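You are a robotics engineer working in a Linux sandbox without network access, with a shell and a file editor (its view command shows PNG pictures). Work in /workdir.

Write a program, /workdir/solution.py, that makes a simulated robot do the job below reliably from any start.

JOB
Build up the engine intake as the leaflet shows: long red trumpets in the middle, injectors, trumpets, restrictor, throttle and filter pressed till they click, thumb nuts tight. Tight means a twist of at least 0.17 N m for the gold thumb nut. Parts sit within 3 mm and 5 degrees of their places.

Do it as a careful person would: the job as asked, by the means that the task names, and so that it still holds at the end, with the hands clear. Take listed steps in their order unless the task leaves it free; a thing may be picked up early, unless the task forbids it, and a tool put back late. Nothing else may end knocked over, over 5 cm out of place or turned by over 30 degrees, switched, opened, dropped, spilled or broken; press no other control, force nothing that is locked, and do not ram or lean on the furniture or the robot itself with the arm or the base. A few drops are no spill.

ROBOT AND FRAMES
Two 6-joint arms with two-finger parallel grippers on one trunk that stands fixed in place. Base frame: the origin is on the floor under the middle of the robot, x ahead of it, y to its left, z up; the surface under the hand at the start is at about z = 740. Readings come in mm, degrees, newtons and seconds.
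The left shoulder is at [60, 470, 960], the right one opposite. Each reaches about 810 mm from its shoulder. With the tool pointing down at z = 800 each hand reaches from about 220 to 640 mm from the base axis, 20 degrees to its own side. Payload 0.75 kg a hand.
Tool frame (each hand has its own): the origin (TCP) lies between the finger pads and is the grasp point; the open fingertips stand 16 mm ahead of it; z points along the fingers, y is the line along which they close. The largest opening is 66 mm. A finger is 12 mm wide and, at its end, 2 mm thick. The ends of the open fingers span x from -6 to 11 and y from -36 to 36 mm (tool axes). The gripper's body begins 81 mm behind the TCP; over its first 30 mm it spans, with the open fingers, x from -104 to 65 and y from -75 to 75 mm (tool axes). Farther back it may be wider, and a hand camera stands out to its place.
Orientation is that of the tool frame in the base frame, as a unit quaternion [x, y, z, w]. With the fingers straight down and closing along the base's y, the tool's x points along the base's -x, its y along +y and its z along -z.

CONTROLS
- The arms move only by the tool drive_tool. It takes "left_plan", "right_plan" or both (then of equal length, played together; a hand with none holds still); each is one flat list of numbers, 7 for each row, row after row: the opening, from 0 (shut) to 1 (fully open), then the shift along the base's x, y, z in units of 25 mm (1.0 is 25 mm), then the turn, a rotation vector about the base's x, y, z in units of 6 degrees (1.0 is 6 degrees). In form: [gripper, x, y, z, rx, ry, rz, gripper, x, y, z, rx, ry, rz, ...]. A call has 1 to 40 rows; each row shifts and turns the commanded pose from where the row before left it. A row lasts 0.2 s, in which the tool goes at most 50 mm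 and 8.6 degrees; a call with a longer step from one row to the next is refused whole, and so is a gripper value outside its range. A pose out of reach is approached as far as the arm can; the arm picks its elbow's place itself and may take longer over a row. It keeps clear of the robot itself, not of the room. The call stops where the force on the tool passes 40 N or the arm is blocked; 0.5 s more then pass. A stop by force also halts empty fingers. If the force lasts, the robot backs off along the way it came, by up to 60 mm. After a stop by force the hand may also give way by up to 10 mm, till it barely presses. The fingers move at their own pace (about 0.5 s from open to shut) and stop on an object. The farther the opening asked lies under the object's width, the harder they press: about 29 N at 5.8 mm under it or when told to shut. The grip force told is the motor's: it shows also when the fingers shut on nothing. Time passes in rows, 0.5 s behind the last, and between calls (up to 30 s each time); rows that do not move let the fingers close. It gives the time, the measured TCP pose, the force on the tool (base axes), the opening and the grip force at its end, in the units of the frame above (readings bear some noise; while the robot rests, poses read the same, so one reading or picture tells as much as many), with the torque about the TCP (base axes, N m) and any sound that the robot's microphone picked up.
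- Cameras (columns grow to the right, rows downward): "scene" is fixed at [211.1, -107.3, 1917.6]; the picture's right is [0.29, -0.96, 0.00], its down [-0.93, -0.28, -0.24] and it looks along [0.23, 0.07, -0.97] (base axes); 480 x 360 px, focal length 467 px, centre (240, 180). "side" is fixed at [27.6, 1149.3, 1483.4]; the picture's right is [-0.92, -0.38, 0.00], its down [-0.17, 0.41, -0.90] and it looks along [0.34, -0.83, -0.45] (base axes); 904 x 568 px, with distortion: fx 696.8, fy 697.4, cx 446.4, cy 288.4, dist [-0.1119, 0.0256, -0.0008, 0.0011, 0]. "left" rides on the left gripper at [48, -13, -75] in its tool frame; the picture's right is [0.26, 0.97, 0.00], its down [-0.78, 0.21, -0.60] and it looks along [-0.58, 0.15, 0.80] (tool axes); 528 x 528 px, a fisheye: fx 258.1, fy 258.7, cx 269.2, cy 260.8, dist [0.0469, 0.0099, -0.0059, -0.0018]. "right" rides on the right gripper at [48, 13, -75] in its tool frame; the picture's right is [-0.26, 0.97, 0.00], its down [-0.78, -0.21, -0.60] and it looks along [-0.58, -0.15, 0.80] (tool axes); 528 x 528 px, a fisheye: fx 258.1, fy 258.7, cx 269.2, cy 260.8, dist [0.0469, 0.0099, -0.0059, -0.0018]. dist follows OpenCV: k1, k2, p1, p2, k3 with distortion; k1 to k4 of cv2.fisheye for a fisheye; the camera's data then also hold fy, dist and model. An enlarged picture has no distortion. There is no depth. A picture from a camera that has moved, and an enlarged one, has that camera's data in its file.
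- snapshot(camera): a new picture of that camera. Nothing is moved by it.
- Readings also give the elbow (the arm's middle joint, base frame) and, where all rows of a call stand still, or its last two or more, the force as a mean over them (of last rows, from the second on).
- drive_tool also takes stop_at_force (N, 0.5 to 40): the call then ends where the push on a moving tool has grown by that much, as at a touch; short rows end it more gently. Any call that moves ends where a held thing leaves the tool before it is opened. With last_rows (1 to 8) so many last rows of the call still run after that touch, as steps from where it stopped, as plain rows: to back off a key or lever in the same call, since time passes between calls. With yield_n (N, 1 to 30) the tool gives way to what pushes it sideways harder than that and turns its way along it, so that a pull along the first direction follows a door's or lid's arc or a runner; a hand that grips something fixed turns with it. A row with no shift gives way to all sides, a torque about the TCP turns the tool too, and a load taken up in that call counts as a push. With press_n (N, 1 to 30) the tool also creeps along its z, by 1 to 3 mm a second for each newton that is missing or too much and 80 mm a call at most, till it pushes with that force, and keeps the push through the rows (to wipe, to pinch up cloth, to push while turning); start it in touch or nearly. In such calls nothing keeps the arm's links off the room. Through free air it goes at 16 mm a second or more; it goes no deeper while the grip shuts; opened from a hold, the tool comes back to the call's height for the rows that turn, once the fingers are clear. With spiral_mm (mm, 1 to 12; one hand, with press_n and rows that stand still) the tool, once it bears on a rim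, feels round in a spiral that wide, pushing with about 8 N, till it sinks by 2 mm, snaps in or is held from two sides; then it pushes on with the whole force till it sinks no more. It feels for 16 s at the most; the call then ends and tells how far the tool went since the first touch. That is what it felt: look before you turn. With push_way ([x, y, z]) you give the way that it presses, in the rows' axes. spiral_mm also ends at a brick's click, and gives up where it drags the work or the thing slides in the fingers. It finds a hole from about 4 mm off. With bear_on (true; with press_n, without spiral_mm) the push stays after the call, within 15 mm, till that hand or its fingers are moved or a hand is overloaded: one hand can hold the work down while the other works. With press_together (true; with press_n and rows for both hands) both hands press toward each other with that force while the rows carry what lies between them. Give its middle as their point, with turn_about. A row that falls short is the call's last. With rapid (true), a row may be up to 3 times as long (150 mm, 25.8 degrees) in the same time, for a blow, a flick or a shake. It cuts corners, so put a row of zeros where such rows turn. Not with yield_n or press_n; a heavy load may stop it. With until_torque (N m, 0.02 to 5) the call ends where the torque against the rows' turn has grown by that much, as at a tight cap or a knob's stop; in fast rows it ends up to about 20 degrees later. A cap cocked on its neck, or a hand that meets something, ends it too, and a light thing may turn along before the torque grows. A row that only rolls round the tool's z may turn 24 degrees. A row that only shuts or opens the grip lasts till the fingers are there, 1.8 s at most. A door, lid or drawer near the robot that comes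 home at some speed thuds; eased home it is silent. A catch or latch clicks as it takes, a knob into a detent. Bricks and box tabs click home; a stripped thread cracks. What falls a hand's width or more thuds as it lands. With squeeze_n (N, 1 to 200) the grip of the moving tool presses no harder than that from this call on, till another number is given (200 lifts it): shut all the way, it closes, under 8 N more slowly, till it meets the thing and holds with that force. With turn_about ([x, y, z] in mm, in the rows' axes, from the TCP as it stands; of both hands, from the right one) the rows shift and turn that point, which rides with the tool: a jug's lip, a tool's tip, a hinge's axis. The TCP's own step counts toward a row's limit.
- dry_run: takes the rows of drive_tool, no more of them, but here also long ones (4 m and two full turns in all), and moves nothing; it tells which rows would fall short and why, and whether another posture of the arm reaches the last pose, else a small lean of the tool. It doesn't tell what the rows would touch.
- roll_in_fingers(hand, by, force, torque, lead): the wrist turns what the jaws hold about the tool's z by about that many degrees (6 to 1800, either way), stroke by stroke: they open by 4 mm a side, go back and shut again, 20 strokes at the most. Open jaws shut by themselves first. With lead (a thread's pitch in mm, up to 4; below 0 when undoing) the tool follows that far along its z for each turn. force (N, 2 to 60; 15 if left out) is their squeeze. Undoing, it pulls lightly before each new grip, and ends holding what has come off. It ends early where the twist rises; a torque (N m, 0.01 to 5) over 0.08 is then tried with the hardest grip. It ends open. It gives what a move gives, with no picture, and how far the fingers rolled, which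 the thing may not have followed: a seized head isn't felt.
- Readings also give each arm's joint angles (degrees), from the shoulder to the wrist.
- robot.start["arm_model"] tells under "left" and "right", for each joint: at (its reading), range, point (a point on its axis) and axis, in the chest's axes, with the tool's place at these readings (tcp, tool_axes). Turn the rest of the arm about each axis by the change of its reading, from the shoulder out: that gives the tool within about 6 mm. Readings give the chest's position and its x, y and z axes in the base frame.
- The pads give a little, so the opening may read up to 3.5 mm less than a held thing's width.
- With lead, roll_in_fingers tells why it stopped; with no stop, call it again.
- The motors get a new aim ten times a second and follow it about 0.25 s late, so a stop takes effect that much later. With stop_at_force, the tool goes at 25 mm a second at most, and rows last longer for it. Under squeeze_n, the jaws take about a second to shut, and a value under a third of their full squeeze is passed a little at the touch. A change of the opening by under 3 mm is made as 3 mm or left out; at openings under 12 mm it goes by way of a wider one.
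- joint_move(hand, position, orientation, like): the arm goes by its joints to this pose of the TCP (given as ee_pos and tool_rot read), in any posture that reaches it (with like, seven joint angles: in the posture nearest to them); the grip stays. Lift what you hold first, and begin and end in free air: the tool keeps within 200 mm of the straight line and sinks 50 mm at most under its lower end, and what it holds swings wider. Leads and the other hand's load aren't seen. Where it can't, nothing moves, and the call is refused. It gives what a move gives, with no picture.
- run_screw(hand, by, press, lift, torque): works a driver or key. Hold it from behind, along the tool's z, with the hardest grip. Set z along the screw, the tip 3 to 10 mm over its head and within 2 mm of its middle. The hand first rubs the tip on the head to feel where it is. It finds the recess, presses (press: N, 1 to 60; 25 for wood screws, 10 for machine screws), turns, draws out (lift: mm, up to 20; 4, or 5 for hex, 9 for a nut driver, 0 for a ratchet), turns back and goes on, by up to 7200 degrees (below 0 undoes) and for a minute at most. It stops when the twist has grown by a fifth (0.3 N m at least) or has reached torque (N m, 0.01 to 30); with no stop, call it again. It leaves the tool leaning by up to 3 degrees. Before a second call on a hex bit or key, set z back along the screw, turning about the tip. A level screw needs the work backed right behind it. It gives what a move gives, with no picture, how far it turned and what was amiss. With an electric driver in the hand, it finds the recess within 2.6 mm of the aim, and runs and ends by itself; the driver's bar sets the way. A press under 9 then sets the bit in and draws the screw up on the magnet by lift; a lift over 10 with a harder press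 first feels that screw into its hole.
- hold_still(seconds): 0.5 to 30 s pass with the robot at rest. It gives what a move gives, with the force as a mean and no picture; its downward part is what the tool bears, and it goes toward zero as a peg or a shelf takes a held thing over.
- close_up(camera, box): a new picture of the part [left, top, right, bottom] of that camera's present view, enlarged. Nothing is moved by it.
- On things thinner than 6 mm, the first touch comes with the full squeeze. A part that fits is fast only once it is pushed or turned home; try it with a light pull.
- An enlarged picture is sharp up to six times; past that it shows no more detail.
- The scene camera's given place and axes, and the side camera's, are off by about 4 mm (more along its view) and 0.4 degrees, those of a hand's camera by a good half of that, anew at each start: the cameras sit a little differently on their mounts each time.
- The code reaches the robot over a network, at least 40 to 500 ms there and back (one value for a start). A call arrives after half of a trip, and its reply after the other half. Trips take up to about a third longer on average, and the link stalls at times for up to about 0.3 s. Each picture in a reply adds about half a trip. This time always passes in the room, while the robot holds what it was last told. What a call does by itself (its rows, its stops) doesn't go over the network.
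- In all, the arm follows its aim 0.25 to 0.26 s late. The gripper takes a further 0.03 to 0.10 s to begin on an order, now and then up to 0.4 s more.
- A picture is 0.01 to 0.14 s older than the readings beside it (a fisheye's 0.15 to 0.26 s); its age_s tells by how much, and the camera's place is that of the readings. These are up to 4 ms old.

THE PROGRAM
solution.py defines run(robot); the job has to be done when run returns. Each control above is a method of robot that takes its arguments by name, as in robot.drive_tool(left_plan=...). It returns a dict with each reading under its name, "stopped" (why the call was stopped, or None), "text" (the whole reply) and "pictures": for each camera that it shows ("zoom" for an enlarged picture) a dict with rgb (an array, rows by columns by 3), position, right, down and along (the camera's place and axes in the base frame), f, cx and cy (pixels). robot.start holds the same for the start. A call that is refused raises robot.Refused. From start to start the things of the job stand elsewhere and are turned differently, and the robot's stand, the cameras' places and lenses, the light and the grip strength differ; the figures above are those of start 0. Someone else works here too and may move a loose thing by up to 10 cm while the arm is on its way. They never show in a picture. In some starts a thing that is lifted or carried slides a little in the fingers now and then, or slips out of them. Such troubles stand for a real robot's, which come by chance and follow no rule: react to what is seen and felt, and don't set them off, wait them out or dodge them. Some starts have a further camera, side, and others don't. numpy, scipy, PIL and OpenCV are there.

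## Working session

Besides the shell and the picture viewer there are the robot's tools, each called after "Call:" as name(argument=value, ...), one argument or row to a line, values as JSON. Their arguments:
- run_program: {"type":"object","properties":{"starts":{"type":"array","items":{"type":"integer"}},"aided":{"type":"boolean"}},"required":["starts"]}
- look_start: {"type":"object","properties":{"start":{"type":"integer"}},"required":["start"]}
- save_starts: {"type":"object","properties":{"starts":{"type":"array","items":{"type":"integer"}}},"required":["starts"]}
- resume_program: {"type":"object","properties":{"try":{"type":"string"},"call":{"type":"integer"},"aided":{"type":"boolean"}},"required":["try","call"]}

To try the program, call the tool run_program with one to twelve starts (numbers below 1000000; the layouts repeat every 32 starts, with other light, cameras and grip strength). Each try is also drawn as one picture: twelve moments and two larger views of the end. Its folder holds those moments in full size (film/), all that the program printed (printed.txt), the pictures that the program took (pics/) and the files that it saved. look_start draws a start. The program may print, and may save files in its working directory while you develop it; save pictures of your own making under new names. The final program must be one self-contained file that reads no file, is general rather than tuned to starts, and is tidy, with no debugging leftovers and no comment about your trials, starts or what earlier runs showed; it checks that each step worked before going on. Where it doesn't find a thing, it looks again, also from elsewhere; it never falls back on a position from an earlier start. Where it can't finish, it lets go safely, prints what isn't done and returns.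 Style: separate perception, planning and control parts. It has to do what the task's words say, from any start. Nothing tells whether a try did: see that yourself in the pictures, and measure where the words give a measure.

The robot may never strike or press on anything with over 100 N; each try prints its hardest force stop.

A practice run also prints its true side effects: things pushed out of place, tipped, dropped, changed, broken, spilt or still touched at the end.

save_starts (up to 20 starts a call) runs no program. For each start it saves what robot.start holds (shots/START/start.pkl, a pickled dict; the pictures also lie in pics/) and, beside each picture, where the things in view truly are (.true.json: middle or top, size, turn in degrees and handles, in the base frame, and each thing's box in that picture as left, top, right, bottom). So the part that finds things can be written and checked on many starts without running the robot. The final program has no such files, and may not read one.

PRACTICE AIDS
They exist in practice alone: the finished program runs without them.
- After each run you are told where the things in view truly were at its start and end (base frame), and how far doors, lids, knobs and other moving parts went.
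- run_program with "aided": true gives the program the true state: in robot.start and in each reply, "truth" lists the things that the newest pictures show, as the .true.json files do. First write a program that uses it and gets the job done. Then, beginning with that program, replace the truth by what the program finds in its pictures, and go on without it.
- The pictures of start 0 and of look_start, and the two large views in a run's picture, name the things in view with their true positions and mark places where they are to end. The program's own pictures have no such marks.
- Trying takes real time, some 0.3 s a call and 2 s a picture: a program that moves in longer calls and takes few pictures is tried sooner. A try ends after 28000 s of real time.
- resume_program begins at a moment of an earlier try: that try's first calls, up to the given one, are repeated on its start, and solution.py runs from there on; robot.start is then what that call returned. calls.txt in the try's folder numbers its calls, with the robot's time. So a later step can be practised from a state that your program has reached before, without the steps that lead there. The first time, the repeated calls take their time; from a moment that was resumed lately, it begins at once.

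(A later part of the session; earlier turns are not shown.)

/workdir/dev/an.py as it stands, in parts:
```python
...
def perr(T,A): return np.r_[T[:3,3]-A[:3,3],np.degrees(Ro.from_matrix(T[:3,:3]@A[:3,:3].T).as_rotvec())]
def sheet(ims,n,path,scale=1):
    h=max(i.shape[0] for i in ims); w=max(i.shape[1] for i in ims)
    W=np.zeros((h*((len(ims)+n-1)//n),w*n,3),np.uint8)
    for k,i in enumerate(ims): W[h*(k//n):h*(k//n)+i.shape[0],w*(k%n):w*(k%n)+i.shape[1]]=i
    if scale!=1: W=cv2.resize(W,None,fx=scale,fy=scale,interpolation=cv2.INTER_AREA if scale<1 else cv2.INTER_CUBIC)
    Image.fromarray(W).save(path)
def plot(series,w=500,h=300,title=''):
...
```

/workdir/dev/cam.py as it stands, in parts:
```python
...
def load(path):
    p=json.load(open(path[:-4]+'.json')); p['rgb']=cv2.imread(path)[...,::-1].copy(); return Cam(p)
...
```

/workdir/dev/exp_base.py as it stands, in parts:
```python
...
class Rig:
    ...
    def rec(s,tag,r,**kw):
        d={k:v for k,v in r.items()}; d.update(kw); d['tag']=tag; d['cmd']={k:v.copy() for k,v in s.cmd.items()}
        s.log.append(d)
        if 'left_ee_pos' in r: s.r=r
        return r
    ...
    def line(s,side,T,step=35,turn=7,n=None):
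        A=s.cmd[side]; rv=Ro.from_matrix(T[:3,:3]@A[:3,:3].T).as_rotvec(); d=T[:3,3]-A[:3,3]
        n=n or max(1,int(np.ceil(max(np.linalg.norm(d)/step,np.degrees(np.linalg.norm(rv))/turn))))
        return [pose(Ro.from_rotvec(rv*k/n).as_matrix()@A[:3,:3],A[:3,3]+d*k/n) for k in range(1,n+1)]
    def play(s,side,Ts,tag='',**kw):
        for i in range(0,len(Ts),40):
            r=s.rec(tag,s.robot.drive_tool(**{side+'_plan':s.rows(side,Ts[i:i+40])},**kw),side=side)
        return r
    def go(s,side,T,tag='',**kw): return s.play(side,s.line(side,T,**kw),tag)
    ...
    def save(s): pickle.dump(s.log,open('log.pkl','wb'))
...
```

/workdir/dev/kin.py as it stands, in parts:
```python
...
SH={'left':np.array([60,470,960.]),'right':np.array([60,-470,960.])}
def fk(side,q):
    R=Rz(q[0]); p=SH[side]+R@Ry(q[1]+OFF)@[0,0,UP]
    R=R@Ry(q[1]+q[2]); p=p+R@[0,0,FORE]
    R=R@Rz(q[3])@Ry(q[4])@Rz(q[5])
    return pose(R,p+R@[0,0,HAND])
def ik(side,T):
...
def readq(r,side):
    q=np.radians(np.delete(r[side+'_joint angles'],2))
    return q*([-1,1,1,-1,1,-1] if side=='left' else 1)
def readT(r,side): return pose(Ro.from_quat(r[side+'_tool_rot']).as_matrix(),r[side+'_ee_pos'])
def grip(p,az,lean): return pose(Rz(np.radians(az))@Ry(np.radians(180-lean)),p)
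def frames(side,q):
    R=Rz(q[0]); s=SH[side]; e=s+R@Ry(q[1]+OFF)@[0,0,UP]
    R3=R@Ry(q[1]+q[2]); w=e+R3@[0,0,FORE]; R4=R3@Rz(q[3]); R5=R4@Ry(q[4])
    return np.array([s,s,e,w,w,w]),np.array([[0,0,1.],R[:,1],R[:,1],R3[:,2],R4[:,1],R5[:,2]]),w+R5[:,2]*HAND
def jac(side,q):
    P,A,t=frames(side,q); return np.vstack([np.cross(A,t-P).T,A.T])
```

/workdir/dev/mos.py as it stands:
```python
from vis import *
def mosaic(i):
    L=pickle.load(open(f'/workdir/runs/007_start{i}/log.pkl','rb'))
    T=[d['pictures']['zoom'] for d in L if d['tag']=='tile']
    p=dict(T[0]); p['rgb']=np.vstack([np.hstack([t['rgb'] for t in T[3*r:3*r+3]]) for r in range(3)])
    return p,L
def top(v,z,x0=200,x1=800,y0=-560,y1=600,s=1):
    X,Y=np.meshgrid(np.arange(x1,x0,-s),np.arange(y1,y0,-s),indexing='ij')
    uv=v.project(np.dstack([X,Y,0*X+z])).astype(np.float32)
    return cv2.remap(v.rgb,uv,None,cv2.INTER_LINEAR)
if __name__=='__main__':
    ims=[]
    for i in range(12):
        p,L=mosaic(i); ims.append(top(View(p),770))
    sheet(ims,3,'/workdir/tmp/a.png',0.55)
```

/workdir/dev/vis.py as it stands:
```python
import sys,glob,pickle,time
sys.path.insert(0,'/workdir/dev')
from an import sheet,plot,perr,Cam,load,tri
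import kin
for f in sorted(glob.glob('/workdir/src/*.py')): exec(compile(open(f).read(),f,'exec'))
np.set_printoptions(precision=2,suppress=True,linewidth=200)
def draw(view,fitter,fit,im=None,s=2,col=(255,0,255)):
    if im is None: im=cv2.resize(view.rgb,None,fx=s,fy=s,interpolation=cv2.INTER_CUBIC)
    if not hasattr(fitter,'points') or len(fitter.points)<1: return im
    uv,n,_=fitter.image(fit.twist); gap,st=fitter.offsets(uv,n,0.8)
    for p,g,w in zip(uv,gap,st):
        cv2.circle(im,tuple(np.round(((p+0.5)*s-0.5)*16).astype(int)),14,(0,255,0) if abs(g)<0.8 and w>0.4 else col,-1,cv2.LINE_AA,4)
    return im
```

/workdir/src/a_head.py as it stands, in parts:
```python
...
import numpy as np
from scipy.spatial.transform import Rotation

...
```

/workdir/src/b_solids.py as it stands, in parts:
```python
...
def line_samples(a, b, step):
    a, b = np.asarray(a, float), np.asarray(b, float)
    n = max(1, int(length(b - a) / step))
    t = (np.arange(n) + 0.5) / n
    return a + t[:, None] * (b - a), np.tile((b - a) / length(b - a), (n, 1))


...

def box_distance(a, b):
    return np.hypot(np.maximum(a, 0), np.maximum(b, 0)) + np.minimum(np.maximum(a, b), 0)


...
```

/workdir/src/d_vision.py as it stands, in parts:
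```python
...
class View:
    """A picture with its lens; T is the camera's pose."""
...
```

View /workdir/tmp/a.png

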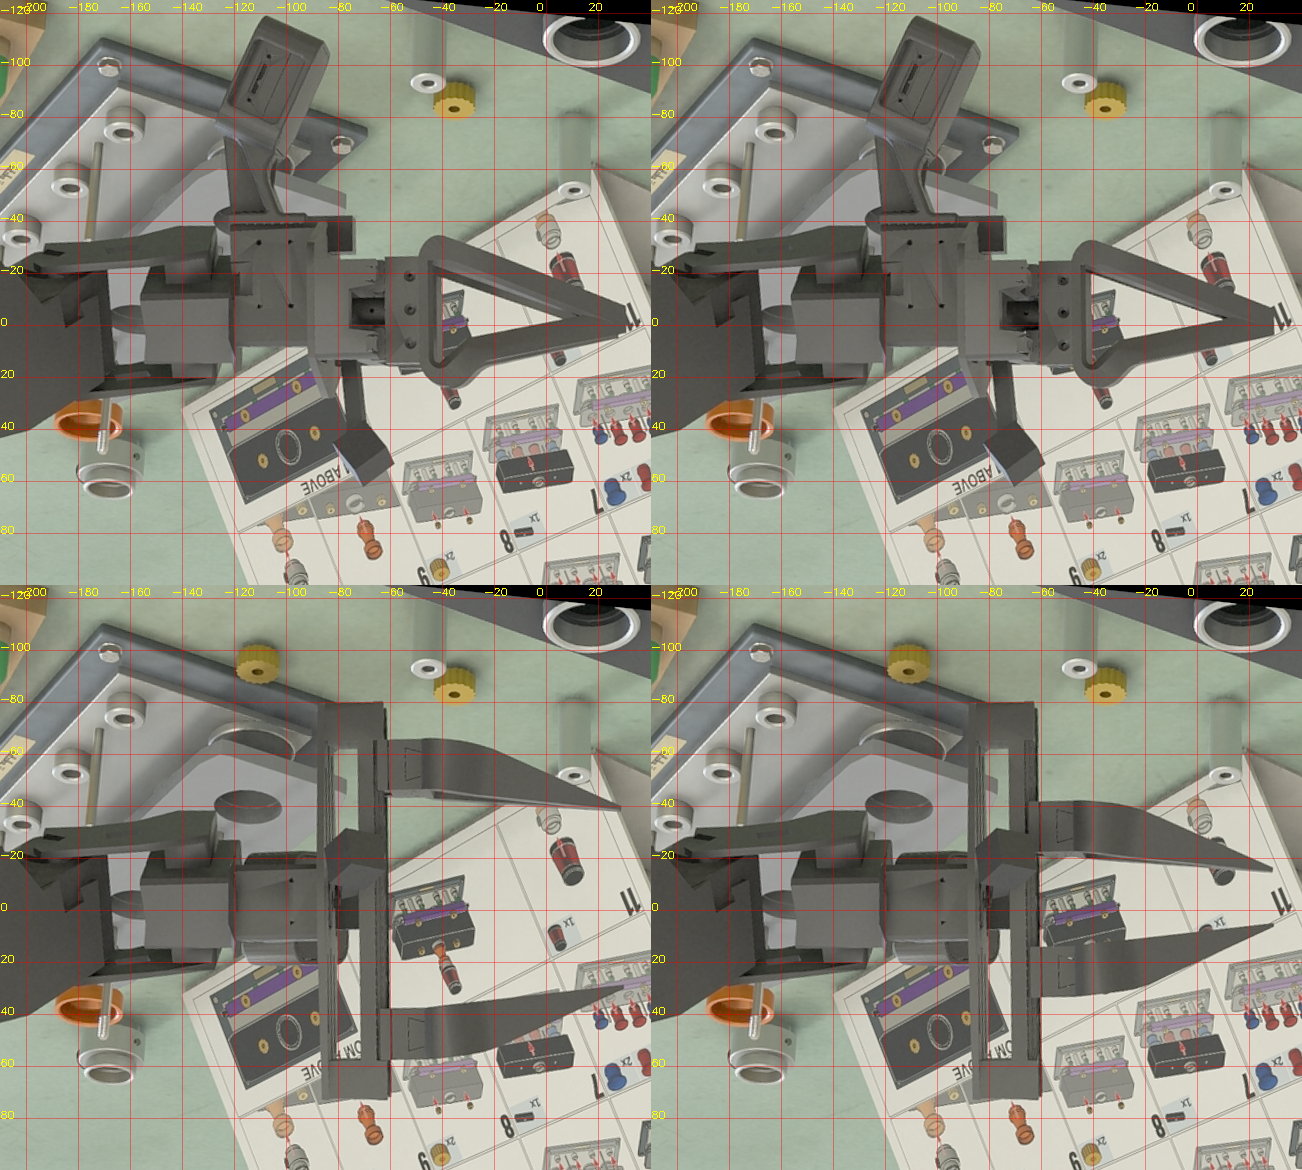

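```bash
cd /workdir
cd dev && python - <<'E'
from mos import *
ims=[]
for i in range(12):
    p,L=mosaic(i); ims.append(top(View(p),760,210,760,-520,520))
sheet(ims,3,'/workdir/tmp/a.png',0.6)
E
```

```text
(no output)
```

View /workdir/tmp/a.png

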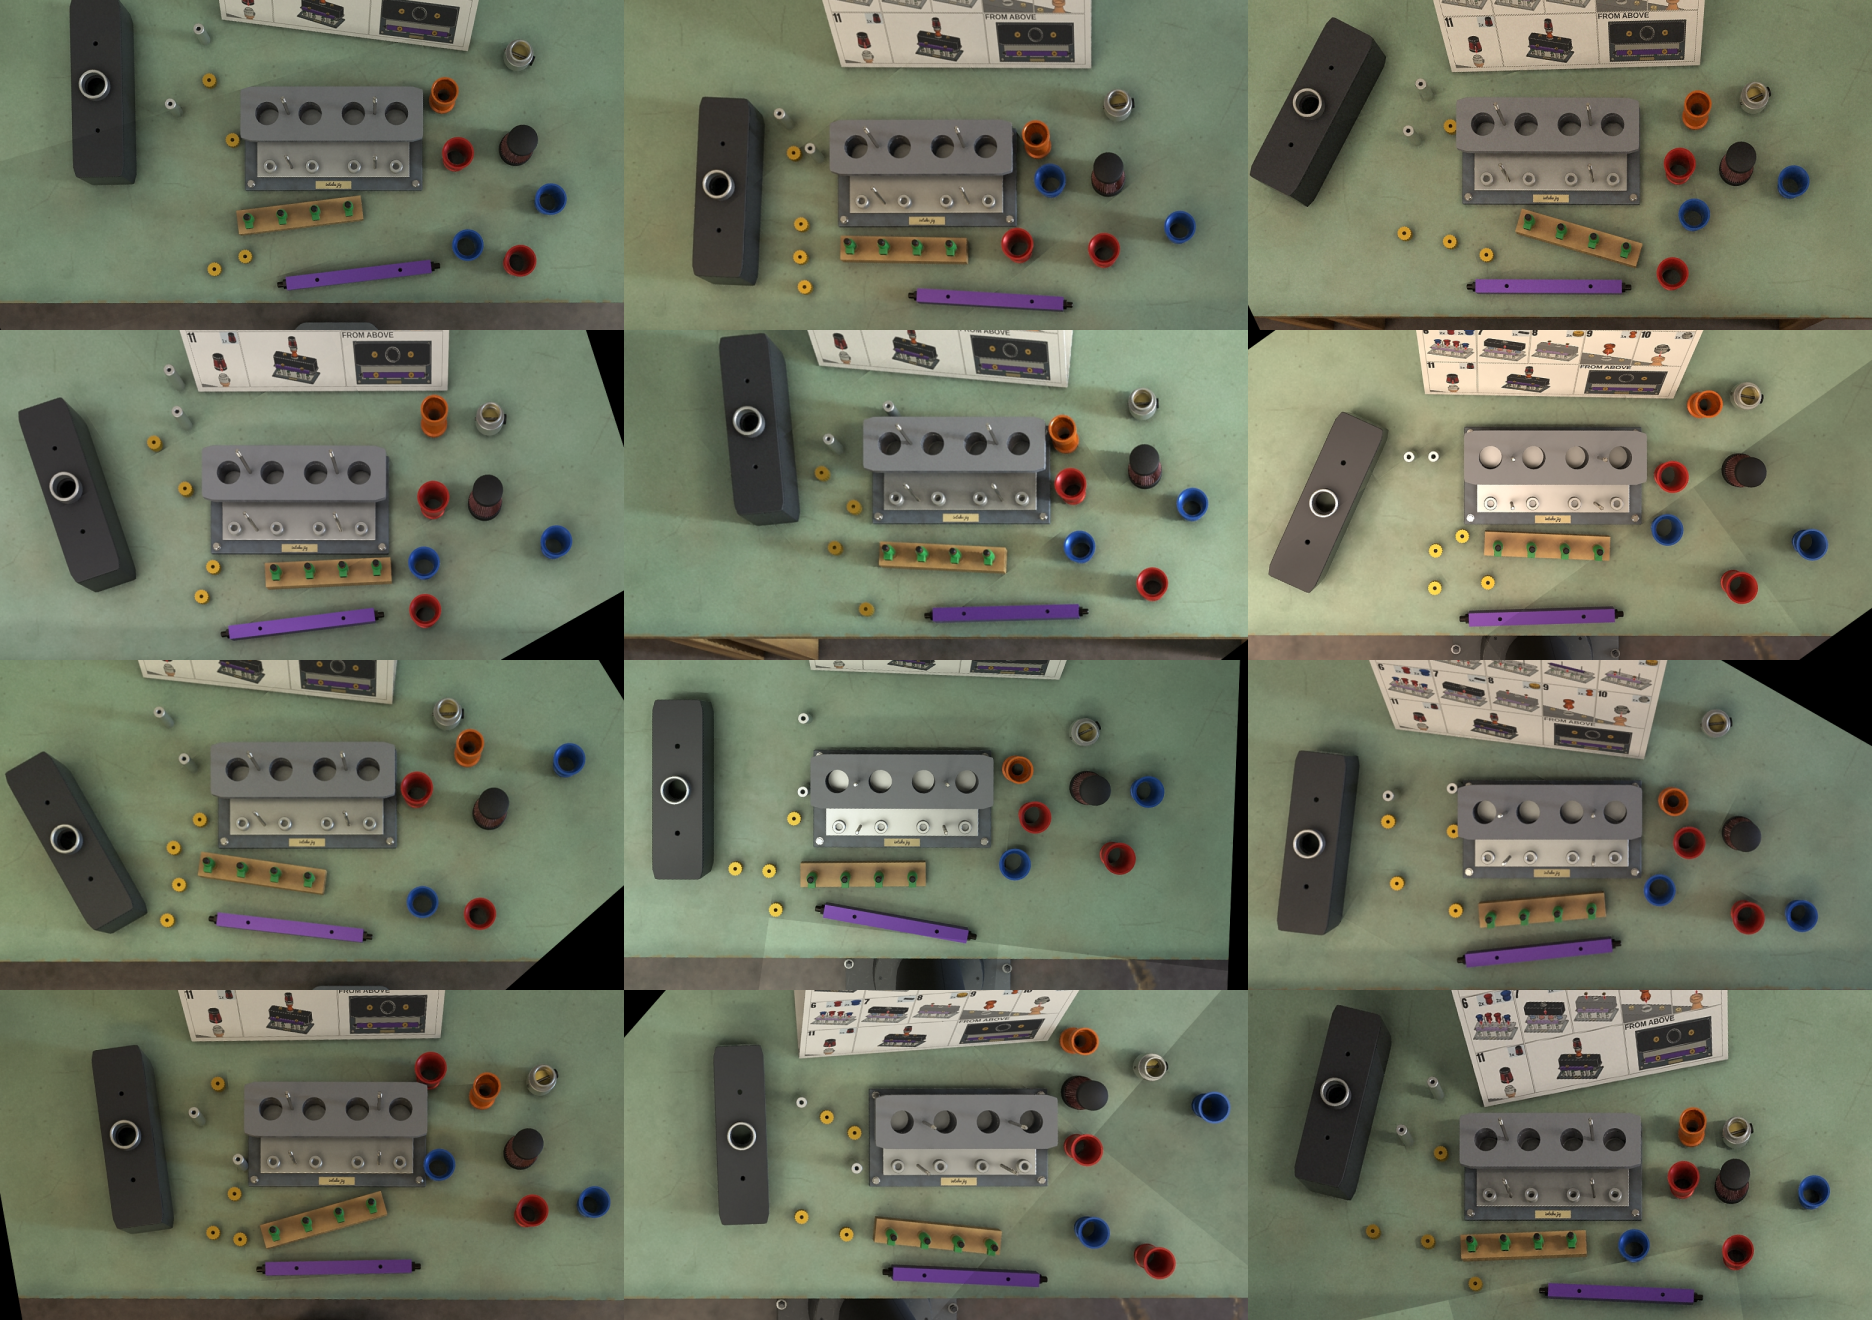

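```bash
cd /workdir && cat > dev/e5.py <<'E'
def run(robot):
    g=Rig(robot); t0=time.time()
    try:
        g.rec('start',robot.start)
        rng=np.random.default_rng(1)
        for k,sg in (('left',1),('right',-1)): g.go(k,grip([230,sg*500,1120],0,0))
        for k,sg in (('left',1),('right',-1)):
            T=grip([330,sg*400,1050],0,10); g.cmd[k]=T.copy()
            g.rec('jm',robot.joint_move(hand=k,position=T[:3,3].tolist(),orientation=Ro.from_matrix(T[:3,:3]).as_quat().tolist()),side=k)
            n=0
            while n<16:
                p=np.array([rng.uniform(300,560),sg*rng.uniform(-40,330),rng.uniform(930,990)])
                az=np.degrees(np.arctan2(p[1]-SH[k][1],p[0]-60))+rng.uniform(-35,35)
                T=grip(p,az,rng.uniform(10,40)); q=ik(k,T)
                if q is None or q[2]<np.radians(36) or q[1]>np.radians(66): continue
                n+=1
                g.go(k,T,'big')
                for i in range(6):
                    q=ik(k,g.cmd[k]); U=fk(k,q+np.radians(rng.choice([-1,1],6)*rng.uniform(0.1,1,6)*[1,2.6,1.8,2,2,2]))
                    g.play(k,g.line(k,U,n=[1,1,2,4][n%4]),'small')
                    if i==5: g.play(k,[U],'rest')
            g.go(k,grip([230,sg*500,1120],0,0))
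        print(time.time()-t0)
    finally:
        g.save()
E
cat dev/cam.py dev/kin.py dev/exp_base.py dev/e5.py > solution.py
```

```text
(no output)
```

Call:
run_program(
  starts=[0,1,2],
)

```text
start 0: the program ran to its end; ended at 366 s after 262 calls; force stops 0; side effects: none; picture: runs/009_start0/film.png
truly, at the start (base frame, mm): rail pillar middle [574.0, 230.0, 763.0], turned -113.0 degrees; rail pillar middle [697.0, 183.0, 763.0], turned -118.0 degrees; fuel rail middle [296.0, -78.0, 749.0], turned -83.0 degrees; plenum cover middle [596.0, 344.0, 778.0], turned 1.0 degrees; fuel injector middle [383.0, 102.0, 773.0], turned -83.0 degrees; fuel injector middle [390.0, 48.0, 773.0], turned -83.0 degrees; fuel injector middle [396.0, -7.0, 773.0], turned -83.0 degrees; fuel injector middle [403.0, -61.0, 773.0], turned -83.0 degrees; gold thumb nut middle [328.0, 114.0, 746.0], turned -94.0 degrees; gold thumb nut middle [306.0, 165.0, 746.0], turned -103.0 degrees; short intake trumpet middle [344.0, -258.0, 758.0], turned -93.0 degrees; long intake trumpet middle [317.0, -342.0, 765.0], turned -124.0 degrees; long intake trumpet middle [492.0, -240.0, 765.0], turned -101.0 degrees; short intake trumpet middle [420.0, -395.0, 758.0], turned -108.0 degrees; gold thumb nut middle [524.0, 135.0, 746.0], turned -76.0 degrees; gold thumb nut middle [624.0, 174.0, 746.0], turned -63.0 degrees
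truly, at the end (base frame, mm): rail pillar middle [574.0, 230.0, 763.0], turned -113.0 degrees; rail pillar middle [697.0, 183.0, 763.0], turned -118.0 degrees; fuel rail middle [296.0, -78.0, 749.0], turned -83.0 degrees; plenum cover middle [596.0, 344.0, 778.0], turned 1.0 degrees; fuel injector middle [383.0, 102.0, 773.0], turned -83.0 degrees; fuel injector middle [390.0, 48.0, 773.0], turned -83.0 degrees; fuel injector middle [396.0, -7.0, 773.0], turned -83.0 degrees; fuel injector middle [403.0, -61.0, 773.0], turned -83.0 degrees; gold thumb nut middle [328.0, 114.0, 746.0], turned -94.0 degrees; gold thumb nut middle [306.0, 165.0, 746.0], turned -103.0 degrees; short intake trumpet middle [344.0, -258.0, 758.0], turned -93.0 degrees; long intake trumpet middle [317.0, -342.0, 765.0], turned -124.0 degrees; long intake trumpet middle [492.0, -240.0, 765.0], turned -101.0 degrees; short intake trumpet middle [420.0, -395.0, 758.0], turned -108.0 degrees; gold thumb nut middle [524.0, 135.0, 746.0], turned -76.0 degrees; gold thumb nut middle [624.0, 174.0, 746.0], turned -63.0 degrees
139.03347373008728

start 1: the program ran to its end; ended at 285 s after 262 calls; force stops 0; side effects: none; picture: runs/009_start1/film.png
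truly, at the start (base frame, mm): rail pillar middle [507.0, 198.0, 763.0], turned -86.0 degrees; rail pillar middle [564.0, 248.0, 763.0], turned -76.0 degrees; fuel rail middle [265.0, -92.0, 749.0], turned -93.0 degrees; plenum cover middle [439.0, 337.0, 778.0], turned -3.0 degrees; fuel injector middle [347.0, 135.0, 773.0], turned -91.0 degrees; fuel injector middle [346.0, 80.0, 773.0], turned -91.0 degrees; fuel injector middle [345.0, 25.0, 773.0], turned -91.0 degrees; fuel injector middle [344.0, -30.0, 773.0], turned -91.0 degrees; gold thumb nut middle [287.0, 219.0, 746.0], turned -118.0 degrees; gold thumb nut middle [338.0, 226.0, 746.0], turned -121.0 degrees; short intake trumpet middle [458.0, -193.0, 758.0], turned -89.0 degrees; long intake trumpet middle [340.0, -282.0, 765.0], turned -81.0 degrees; long intake trumpet middle [348.0, -141.0, 765.0], turned -92.0 degrees; short intake trumpet middle [380.0, -407.0, 758.0], turned -83.0 degrees; gold thumb nut middle [393.0, 225.0, 746.0], turned -79.0 degrees; gold thumb nut middle [512.0, 237.0, 746.0], turned -102.0 degrees
truly, at the end (base frame, mm): rail pillar middle [507.0, 198.0, 763.0], turned -86.0 degrees; rail pillar middle [564.0, 248.0, 763.0], turned -76.0 degrees; fuel rail middle [265.0, -92.0, 749.0], turned -93.0 degrees; plenum cover middle [439.0, 337.0, 778.0], turned -3.0 degrees; fuel injector middle [347.0, 135.0, 773.0], turned -91.0 degrees; fuel injector middle [346.0, 80.0, 773.0], turned -91.0 degrees; fuel injector middle [345.0, 25.0, 773.0], turned -91.0 degrees; fuel injector middle [344.0, -30.0, 773.0], turned -91.0 degrees; gold thumb nut middle [287.0, 219.0, 746.0], turned -118.0 degrees; gold thumb nut middle [338.0, 226.0, 746.0], turned -121.0 degrees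; short intake trumpet middle [458.0, -193.0, 758.0], turned -89.0 degrees; long intake trumpet middle [340.0, -282.0, 765.0], turned -81.0 degrees; long intake trumpet middle [348.0, -141.0, 765.0], turned -92.0 degrees; short intake trumpet middle [380.0, -407.0, 758.0], turned -83.0 degrees; gold thumb nut middle [393.0, 225.0, 746.0], turned -79.0 degrees; gold thumb nut middle [512.0, 237.0, 746.0], turned -102.0 degrees
112.57547235488892

start 2: the program ran to its end; ended at 405 s after 262 calls; force stops 0; side effects: none; picture: runs/009_start2/film.png
truly, at the start (base frame, mm): rail pillar middle [548.0, 244.0, 763.0], turned -109.0 degrees; rail pillar middle [625.0, 224.0, 763.0], turned -82.0 degrees; fuel rail middle [299.0, 17.0, 749.0], turned -90.0 degrees; plenum cover middle [581.0, 394.0, 778.0], turned -27.0 degrees; fuel injector middle [400.0, 47.0, 773.0], turned -106.0 degrees; fuel injector middle [385.0, -6.0, 773.0], turned -106.0 degrees; fuel injector middle [370.0, -58.0, 773.0], turned -106.0 degrees; fuel injector middle [354.0, -111.0, 773.0], turned -106.0 degrees; gold thumb nut middle [353.0, 122.0, 746.0], turned -79.0 degrees; gold thumb nut middle [388.0, 260.0, 746.0], turned -105.0 degrees; short intake trumpet middle [415.0, -224.0, 758.0], turned -77.0 degrees; long intake trumpet middle [315.0, -188.0, 765.0], turned -110.0 degrees; long intake trumpet middle [494.0, -200.0, 765.0], turned -87.0 degrees; short intake trumpet middle [471.0, -389.0, 758.0], turned -56.0 degrees; gold thumb nut middle [569.0, 183.0, 746.0], turned -126.0 degrees; gold thumb nut middle [375.0, 184.0, 746.0], turned -68.0 degrees
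truly, at the end (base frame, mm): rail pillar middle [548.0, 244.0, 763.0], turned -109.0 degrees; rail pillar middle [625.0, 224.0, 763.0], turned -82.0 degrees; fuel rail middle [299.0, 17.0, 749.0], turned -90.0 degrees; plenum cover middle [581.0, 394.0, 778.0], turned -27.0 degrees; fuel injector middle [400.0, 47.0, 773.0], turned -106.0 degrees; fuel injector middle [385.0, -6.0, 773.0], turned -106.0 degrees; fuel injector middle [370.0, -58.0, 773.0], turned -106.0 degrees; fuel injector middle [354.0, -111.0, 773.0], turned -106.0 degrees; gold thumb nut middle [353.0, 122.0, 746.0], turned -79.0 degrees; gold thumb nut middle [388.0, 260.0, 746.0], turned -105.0 degrees; short intake trumpet middle [415.0, -224.0, 758.0], turned -77.0 degrees; long intake trumpet middle [315.0, -188.0, 765.0], turned -110.0 degrees; long intake trumpet middle [494.0, -200.0, 765.0], turned -87.0 degrees; short intake trumpet middle [471.0, -389.0, 758.0], turned -56.0 degrees; gold thumb nut middle [569.0, 183.0, 746.0], turned -126.0 degrees; gold thumb nut middle [375.0, 184.0, 746.0], turned -68.0 degrees
148.0264971256256
```

```bash
ls -la --time-style=full-iso /workdir/runs/009*/log.pkl; tail -3 /workdir/runs/009_start0/calls.txt | cut -c1-300
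```

```text
-rw-r--r-- 1 agent agent 4304009 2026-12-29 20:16:27.174854854 +0000 /workdir/runs/009_start0/log.pkl
-rw-r--r-- 1 agent agent 4304319 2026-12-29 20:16:01.014853898 +0000 /workdir/runs/009_start1/log.pkl
-rw-r--r-- 1 agent agent 4304078 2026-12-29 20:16:36.780785891 +0000 /workdir/runs/009_start2/log.pkl
260 361.7 s drive_tool
261 362.8 s drive_tool
262 366.2 s drive_tool
```

```bash
cd /workdir && cat > dev/t7.py <<'E'
from an import *
def load_(q):
    P,A,t=frames('left',q); s,e,w=P[0],P[2],P[3]; ax=(t-w)/199.7
    ms=[(0.8,s+(e-s)*.6,1),(0.7,e+(w-e)*.5,2),(0.9,w+ax*85,5)]
    return np.array([sum(m*9.81*np.cross(c-P[j],[0,0,-1.])@A[j]/1000 for m,c,last in ms if j<=last) for j in range(6)])
def data(i,k):
    L=pickle.load(open(f'/workdir/runs/009_start{i}/log.pkl','rb'))
    D=[d for d in L if d.get('side')==k and d['tag'] in('big','small','rest')]
    c=np.array([ik(k,d['cmd'][k]) for d in D]); m=np.array([ik(k,readT(d,k)) for d in D]); g=np.array([load_(q) for q in m])
    tau=np.array([jac(k,q).T@np.r_[np.array(d[k+'_force'])/1000,d[k+'_moment']] for q,d in zip(m,D)])
    return np.degrees(c),np.degrees(m),g,tau,np.array([d['tag'] for d in D])
if __name__=='__main__':
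  ims=[]
  for i,k in ((0,'left'),(1,'right'),(2,'left')):
    c,m,g,tau,tag=data(i,k); dm=np.vstack([0*m[0],np.diff(m,axis=0)]); d=m-c
    for j in (0,1,2,4):
        x=g[:,j] if j else dm[:,j].clip(-2,2)
        s=[(dm[:,j]>0.25)&(tag=='small'),(dm[:,j]<-0.25)&(tag=='small'),(dm[:,j]>0.25)&(tag=='big'),(dm[:,j]<-0.25)&(tag=='big')]
        ims.append(plot([(x[a],d[a,j]) for a in s],380,260,f'{i}{k} j{j} d vs load'))
    print(i,k,'rest moves',np.abs(dm[tag=='rest']).max(0))
    for j in range(6):
        A=np.c_[d[:,j],g[:,j],np.ones(len(d))]; x=np.linalg.lstsq(A,tau[:,j],rcond=None)[0]; print('  tau',j,x,'res',(A@x-tau[:,j]).std().round(3),'sd',tau[:,j].std().round(3))
  sheet(ims,4,'/workdir/tmp/a.png')
E
cd dev && python t7.py
```

```text
0 left rest moves [0.21 0.2  0.13 0.44 0.37 0.65]
  tau 0 [ 0.61  0.   -0.03] res 0.389 sd 0.398
  tau 1 [ 0.83  0.12 -1.1 ] res 1.301 sd 1.466
  tau 2 [ 3.91  0.97 -4.7 ] res 1.9 sd 2.766
  tau 3 [ 0.23 -0.05 -0.01] res 0.181 sd 0.192
  tau 4 [ 1.45 -1.08  0.3 ] res 1.753 sd 1.811
  tau 5 [ 0.02  0.   -0.01] res 0.058 sd 0.058
1 right rest moves [0.07 0.19 0.29 0.28 0.35 0.3 ]
  tau 0 [0.31 0.   0.03] res 0.422 sd 0.426
  tau 1 [ 1.18 -0.07  0.09] res 1.171 sd 1.394
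  tau 2 [ 2.76 -0.77  1.44] res 1.695 sd 2.31
  tau 3 [ 0.19  0.09 -0.01] res 0.175 sd 0.187
  tau 4 [-0.34 -2.47  0.79] res 1.333 sd 1.389
  tau 5 [-0.01  0.   -0.01] res 0.075 sd 0.076
2 left rest moves [0.08 0.28 0.15 0.82 0.28 1.32]
  tau 0 [ 0.38  0.   -0.01] res 0.395 sd 0.398
  tau 1 [ 0.63  0.25 -1.59] res 1.405 sd 1.572
  tau 2 [ 3.84  2.19 -8.98] res 1.78 sd 2.94
  tau 3 [ 0.22 -0.15 -0.02] res 0.169 sd 0.182
  tau 4 [ 0.28 -2.07  0.59] res 1.917 sd 1.926
  tau 5 [-0.    0.   -0.01] res 0.062 sd 0.062
```

View /workdir/tmp/a.png

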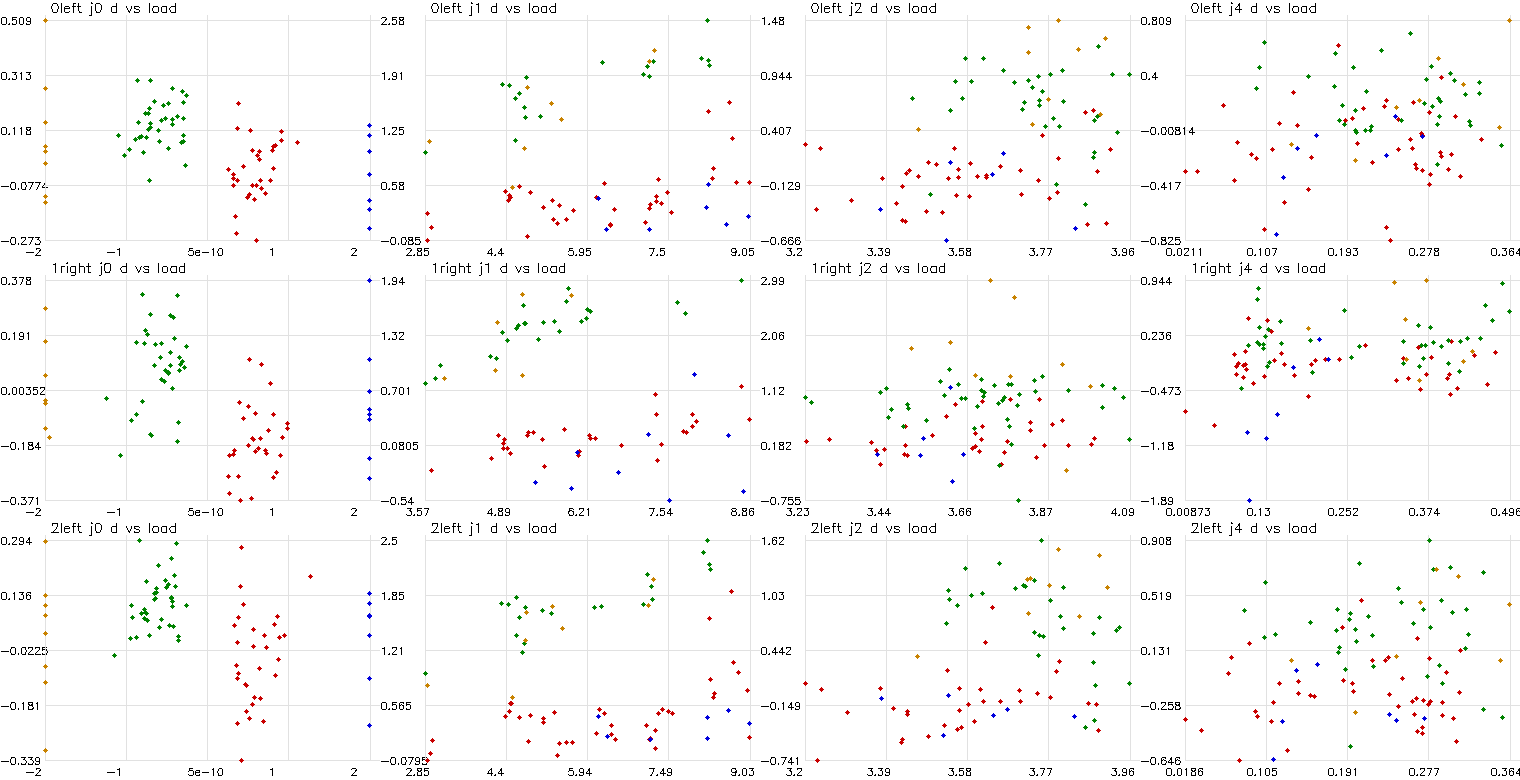

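```bash
cd /workdir && sed -i "s/g.play(k,g.line(k,U,n=\[1,1,2,4\]\[n%4\]),'small')/W=U@pose(Rz(np.radians(2.5)),[0,0,0]); g.play(k,g.line(k,W,n=[1,2][n%2])+[U],'small')/; s/while n<16/while n<14/" dev/e5.py && cat dev/cam.py dev/kin.py dev/exp_base.py dev/e5.py > solution.py
```

```text
(no output)
```

Call:
run_program(
  starts=[0],
)

```text
start 0: the program ran to its end; ended at 341 s after 230 calls; force stops 0; side effects: none; picture: runs/010_start0/film.png
truly, at the start (base frame, mm): rail pillar middle [574.0, 230.0, 763.0], turned -113.0 degrees; rail pillar middle [697.0, 183.0, 763.0], turned -118.0 degrees; fuel rail middle [296.0, -78.0, 749.0], turned -83.0 degrees; plenum cover middle [596.0, 344.0, 778.0], turned 1.0 degrees; fuel injector middle [383.0, 102.0, 773.0], turned -83.0 degrees; fuel injector middle [390.0, 48.0, 773.0], turned -83.0 degrees; fuel injector middle [396.0, -7.0, 773.0], turned -83.0 degrees; fuel injector middle [403.0, -61.0, 773.0], turned -83.0 degrees; gold thumb nut middle [328.0, 114.0, 746.0], turned -94.0 degrees; gold thumb nut middle [306.0, 165.0, 746.0], turned -103.0 degrees; short intake trumpet middle [344.0, -258.0, 758.0], turned -93.0 degrees; long intake trumpet middle [317.0, -342.0, 765.0], turned -124.0 degrees; long intake trumpet middle [492.0, -240.0, 765.0], turned -101.0 degrees; short intake trumpet middle [420.0, -395.0, 758.0], turned -108.0 degrees; gold thumb nut middle [524.0, 135.0, 746.0], turned -76.0 degrees; gold thumb nut middle [624.0, 174.0, 746.0], turned -63.0 degrees
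truly, at the end (base frame, mm): rail pillar middle [574.0, 230.0, 763.0], turned -113.0 degrees; rail pillar middle [697.0, 183.0, 763.0], turned -118.0 degrees; fuel rail middle [296.0, -78.0, 749.0], turned -83.0 degrees; plenum cover middle [596.0, 344.0, 778.0], turned 1.0 degrees; fuel injector middle [383.0, 102.0, 773.0], turned -83.0 degrees; fuel injector middle [390.0, 48.0, 773.0], turned -83.0 degrees; fuel injector middle [396.0, -7.0, 773.0], turned -83.0 degrees; fuel injector middle [403.0, -61.0, 773.0], turned -83.0 degrees; gold thumb nut middle [328.0, 114.0, 746.0], turned -94.0 degrees; gold thumb nut middle [306.0, 165.0, 746.0], turned -103.0 degrees; short intake trumpet middle [344.0, -258.0, 758.0], turned -93.0 degrees; long intake trumpet middle [317.0, -342.0, 765.0], turned -124.0 degrees; long intake trumpet middle [492.0, -240.0, 765.0], turned -101.0 degrees; short intake trumpet middle [420.0, -395.0, 758.0], turned -108.0 degrees; gold thumb nut middle [524.0, 135.0, 746.0], turned -76.0 degrees; gold thumb nut middle [624.0, 174.0, 746.0], turned -63.0 degrees
124.10970115661621
```

```bash
cd /workdir/dev && sed -i "s/009_start/010_start/; s/((0,'left'),(1,'right'),(2,'left'))/((0,'left'),(0,'right'))/; s/for j in range(6):$/for j in ():/" t7.py && python t7.py
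```

```text
0 left rest moves [0.05 0.09 0.17 0.16 0.17 0.27]
0 right rest moves [0.12 0.2  0.21 0.35 0.14 0.4 ]
```

View /workdir/tmp/a.png

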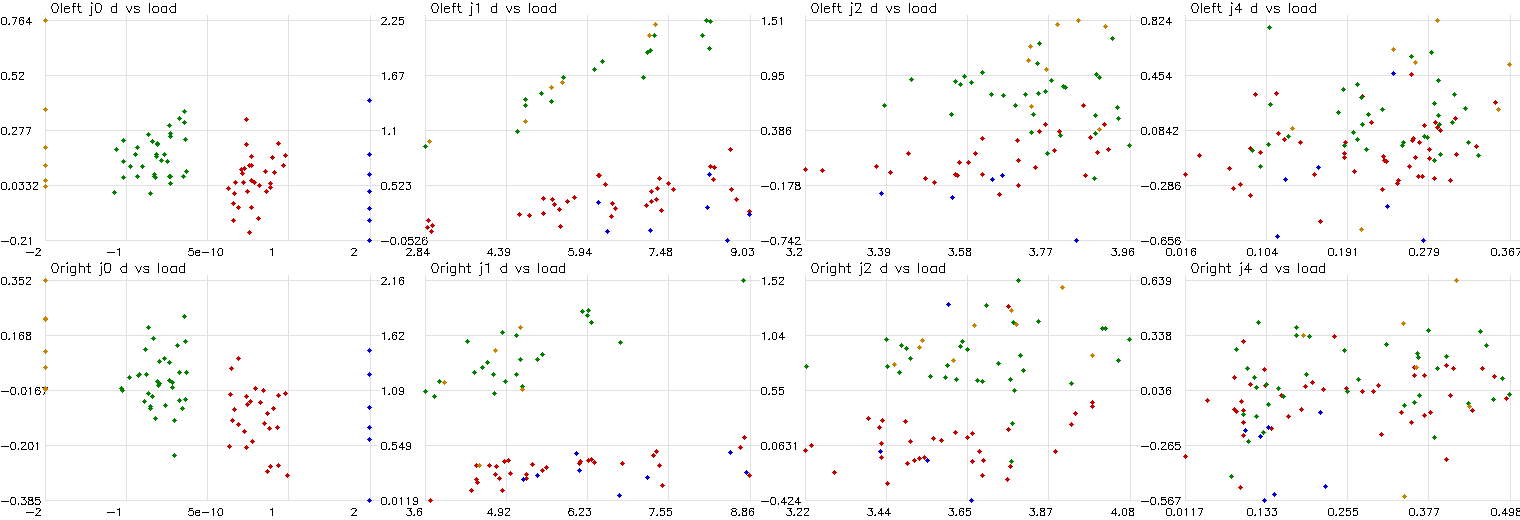

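```bash
cd /workdir && cat > dev/t8.py <<'E'
from t7 import *
L=pickle.load(open(f'/workdir/runs/010_start0/log.pkl','rb')); k='left'
D=[d for d in L if d.get('side')==k and d['tag'] in('big','small','rest')]
c,m,g,tau,tag=data(0,k); mq=np.degrees([readq(d,k) for d in D]); dm=np.vstack([0*m[0],np.diff(m,axis=0)])
print('ee-vs-joint',(m-mq).mean(0),(m-mq).std(0))
print(np.array([perr(readT(d,k),fk(k,readq(d,k))) for d in D]).std(0))
ims=[]
for j in range(6):
    t=np.arange(len(c)); s=[dm[:,j]>.2,dm[:,j]<-.2,np.abs(dm[:,j])<=.2]
    ims.append(plot([(t[a],(m-c)[a,j]) for a in s],760,240,'j%d'%j))
sheet(ims,2,'/workdir/tmp/a.png')
print(L[0]['arm_model']['left'])
E
cd dev; python t8.py
```

```text
ee-vs-joint [-0.01 -0.1   0.14  0.04 -0.09 -0.08] [0.04 0.06 0.09 0.1  0.08 0.11]
[0.22 0.29 0.36 0.06 0.07 0.06]
{'at': [52.59, 19.37, 0.0, 73.59, 0.15, 88.04, 52.32], 'range': [[-175.0, 175.0], [-104.0, 70.0], [0.0, 0.0], [2.0, 178.0], [-175.0, 175.0], [-105.0, 126.0], [-175.0, 175.0]], 'point': [[60.0, 470.0, -48.1], [60.0, 470.0, 0.0], [60.0, 470.0, 0.0], [154.6, 346.3, 263.3], [275.9, 187.7, 252.9], [336.6, 108.4, 247.8], [335.3, 109.7, 143.0]], 'axis': [[0.0, 0.0, -1.0], [0.7943, 0.6075, 0.0], [0.0, 0.0, 0.0], [0.7943, 0.6075, 0.0], [-0.6067, 0.7932, 0.0517], [0.7942, 0.6076, -0.0026], [0.0127, -0.0123, 0.9998]], 'slides': [False, False, False, False, False, False, False], 'tcp': [334.1, 110.8, 48.1], 'tool_axes': [[-0.9999, 0.0037, 0.012], [0.0039, 0.9999, 0.0122], [-0.0119, 0.0123, -0.9999]]}
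```

View /workdir/tmp/a.png

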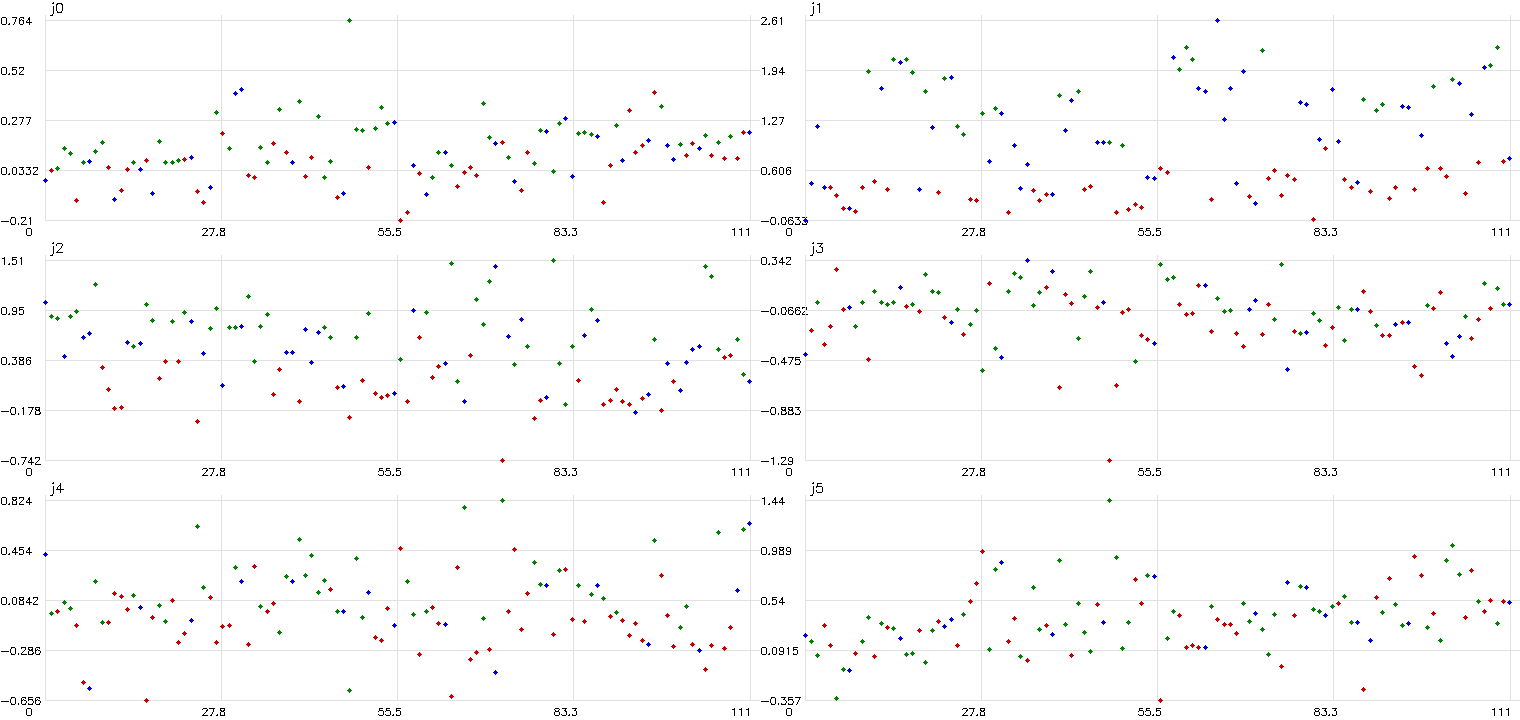

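```bash
cd /workdir
python - <<'E'
s=open('/workdir/src/b_solids.py').read()
s=s.replace('''def box_distance(a, b):''','''class Hull:
    """The convex hull of corners; lines are the pairs of corners that show as edges."""

    def __init__(self, corners, lines=(), sparse=1.0):
        self.corners, self.lines, self.sparse = np.array(corners, float), lines, sparse
        self.planes = np.unique(ConvexHull(self.corners).equations.round(6), axis=0)
        self.low, self.high = self.corners.min(0), self.corners.max(0)

    def distance(self, P):
        return (P @ self.planes[:, :3].T + self.planes[:, 3]).max(-1)

    def edges(self, eye, step):
        return [line_samples(self.corners[a], self.corners[b], step * self.sparse) for a, b in self.lines]


def box_distance(a, b):''')
open('/workdir/src/b_solids.py','w').write(s)
s=open('/workdir/src/a_head.py').read()
s=s.replace("from scipy.spatial.transform","from scipy.spatial import ConvexHull\nfrom scipy.spatial.transform")
open('/workdir/src/a_head.py','w').write(s)
E
cat dev/prof.py; cd dev; python - <<'E'
from mos import *
# easel: triangulate corners from scene mosaic and side picture
ims=[]
for i in (0,5):
    p,L=mosaic(i); ims.append(cv2.resize(p['rgb'],None,fx=0.7,fy=0.7,interpolation=cv2.INTER_AREA))
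    print([ (d['tag'],list(d.get('pictures',{}))) for d in L if 'pictures' in d and d['tag']!='tile'])
sheet(ims,2,'/workdir/tmp/a.png')
E
```

```text
from vis import *
def profile(v,xy,z0=-14,z1=84,R=36,s=7):
    e=v.T[:3,3]; d=np.array([xy[0]-e[0],xy[1]-e[1],0]); d/=length(d); u=np.array([d[1],-d[0],0])
    U,V=np.meshgrid(np.arange(-R*s,R*s+1)/s,np.arange(z1*s,z0*s-1,-1)/s)
    uv=v.project(np.array([xy[0],xy[1],740.])+U[...,None]*u+V[...,None]*UP).astype(np.float32)
    im=cv2.remap(v.rgb,uv,None,cv2.INTER_CUBIC); im=(255*(im/255.)**0.7).astype(np.uint8); g=im.copy()
    for r in range(-30,31,10): cv2.line(g,((r+R)*s,0),((r+R)*s,2000),(255,255,255)); cv2.putText(im,str(r),((r+R)*s,12),0,.45,(255,255,0))
    for z in range(-10,z1,10): cv2.line(g,(0,(z1-z)*s),(2000,(z1-z)*s),(255,255,255)); cv2.putText(im,str(z),(0,(z1-z)*s),0,.45,(255,255,0))
    return cv2.addWeighted(im,.7,g,.3,0)
if __name__=='__main__':
    L=pickle.load(open('/workdir/runs/007_start10/log.pkl','rb'))
    Z=[View(d['pictures']['zoom']) for d in L if d['tag']=='zoom']
    ims=[profile(Z[0],xy) for xy in [(676,-236),(631,-355),(589,-240),(508,-233)]]
    L=pickle.load(open('/workdir/runs/005_start0/log.pkl','rb'))
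    Z=[View(d['pictures']['zoom']) for d in L if d['tag']=='zoom' and d['side']=='side']
    ims+=[profile(Z[3],(383,102)),profile(Z[0],(524,135))]
    o=pickle.load(open('/workdir/runs/004_start0/zooms.pkl','rb'))
    ims+=[profile(View(o[11][1]),(596,344),-4,94),profile(View(o[11][1]),(574,230))]
    sheet(ims,4,'/workdir/tmp/a.png')
[('start', ['scene', 'right', 'left', 'side']), ('park', []), ('zoom', ['zoom']), ('zoom', ['zoom'])]
[('start', ['scene', 'right', 'left', 'side']), ('park', []), ('zoom', ['zoom']), ('zoom', ['zoom'])]
```

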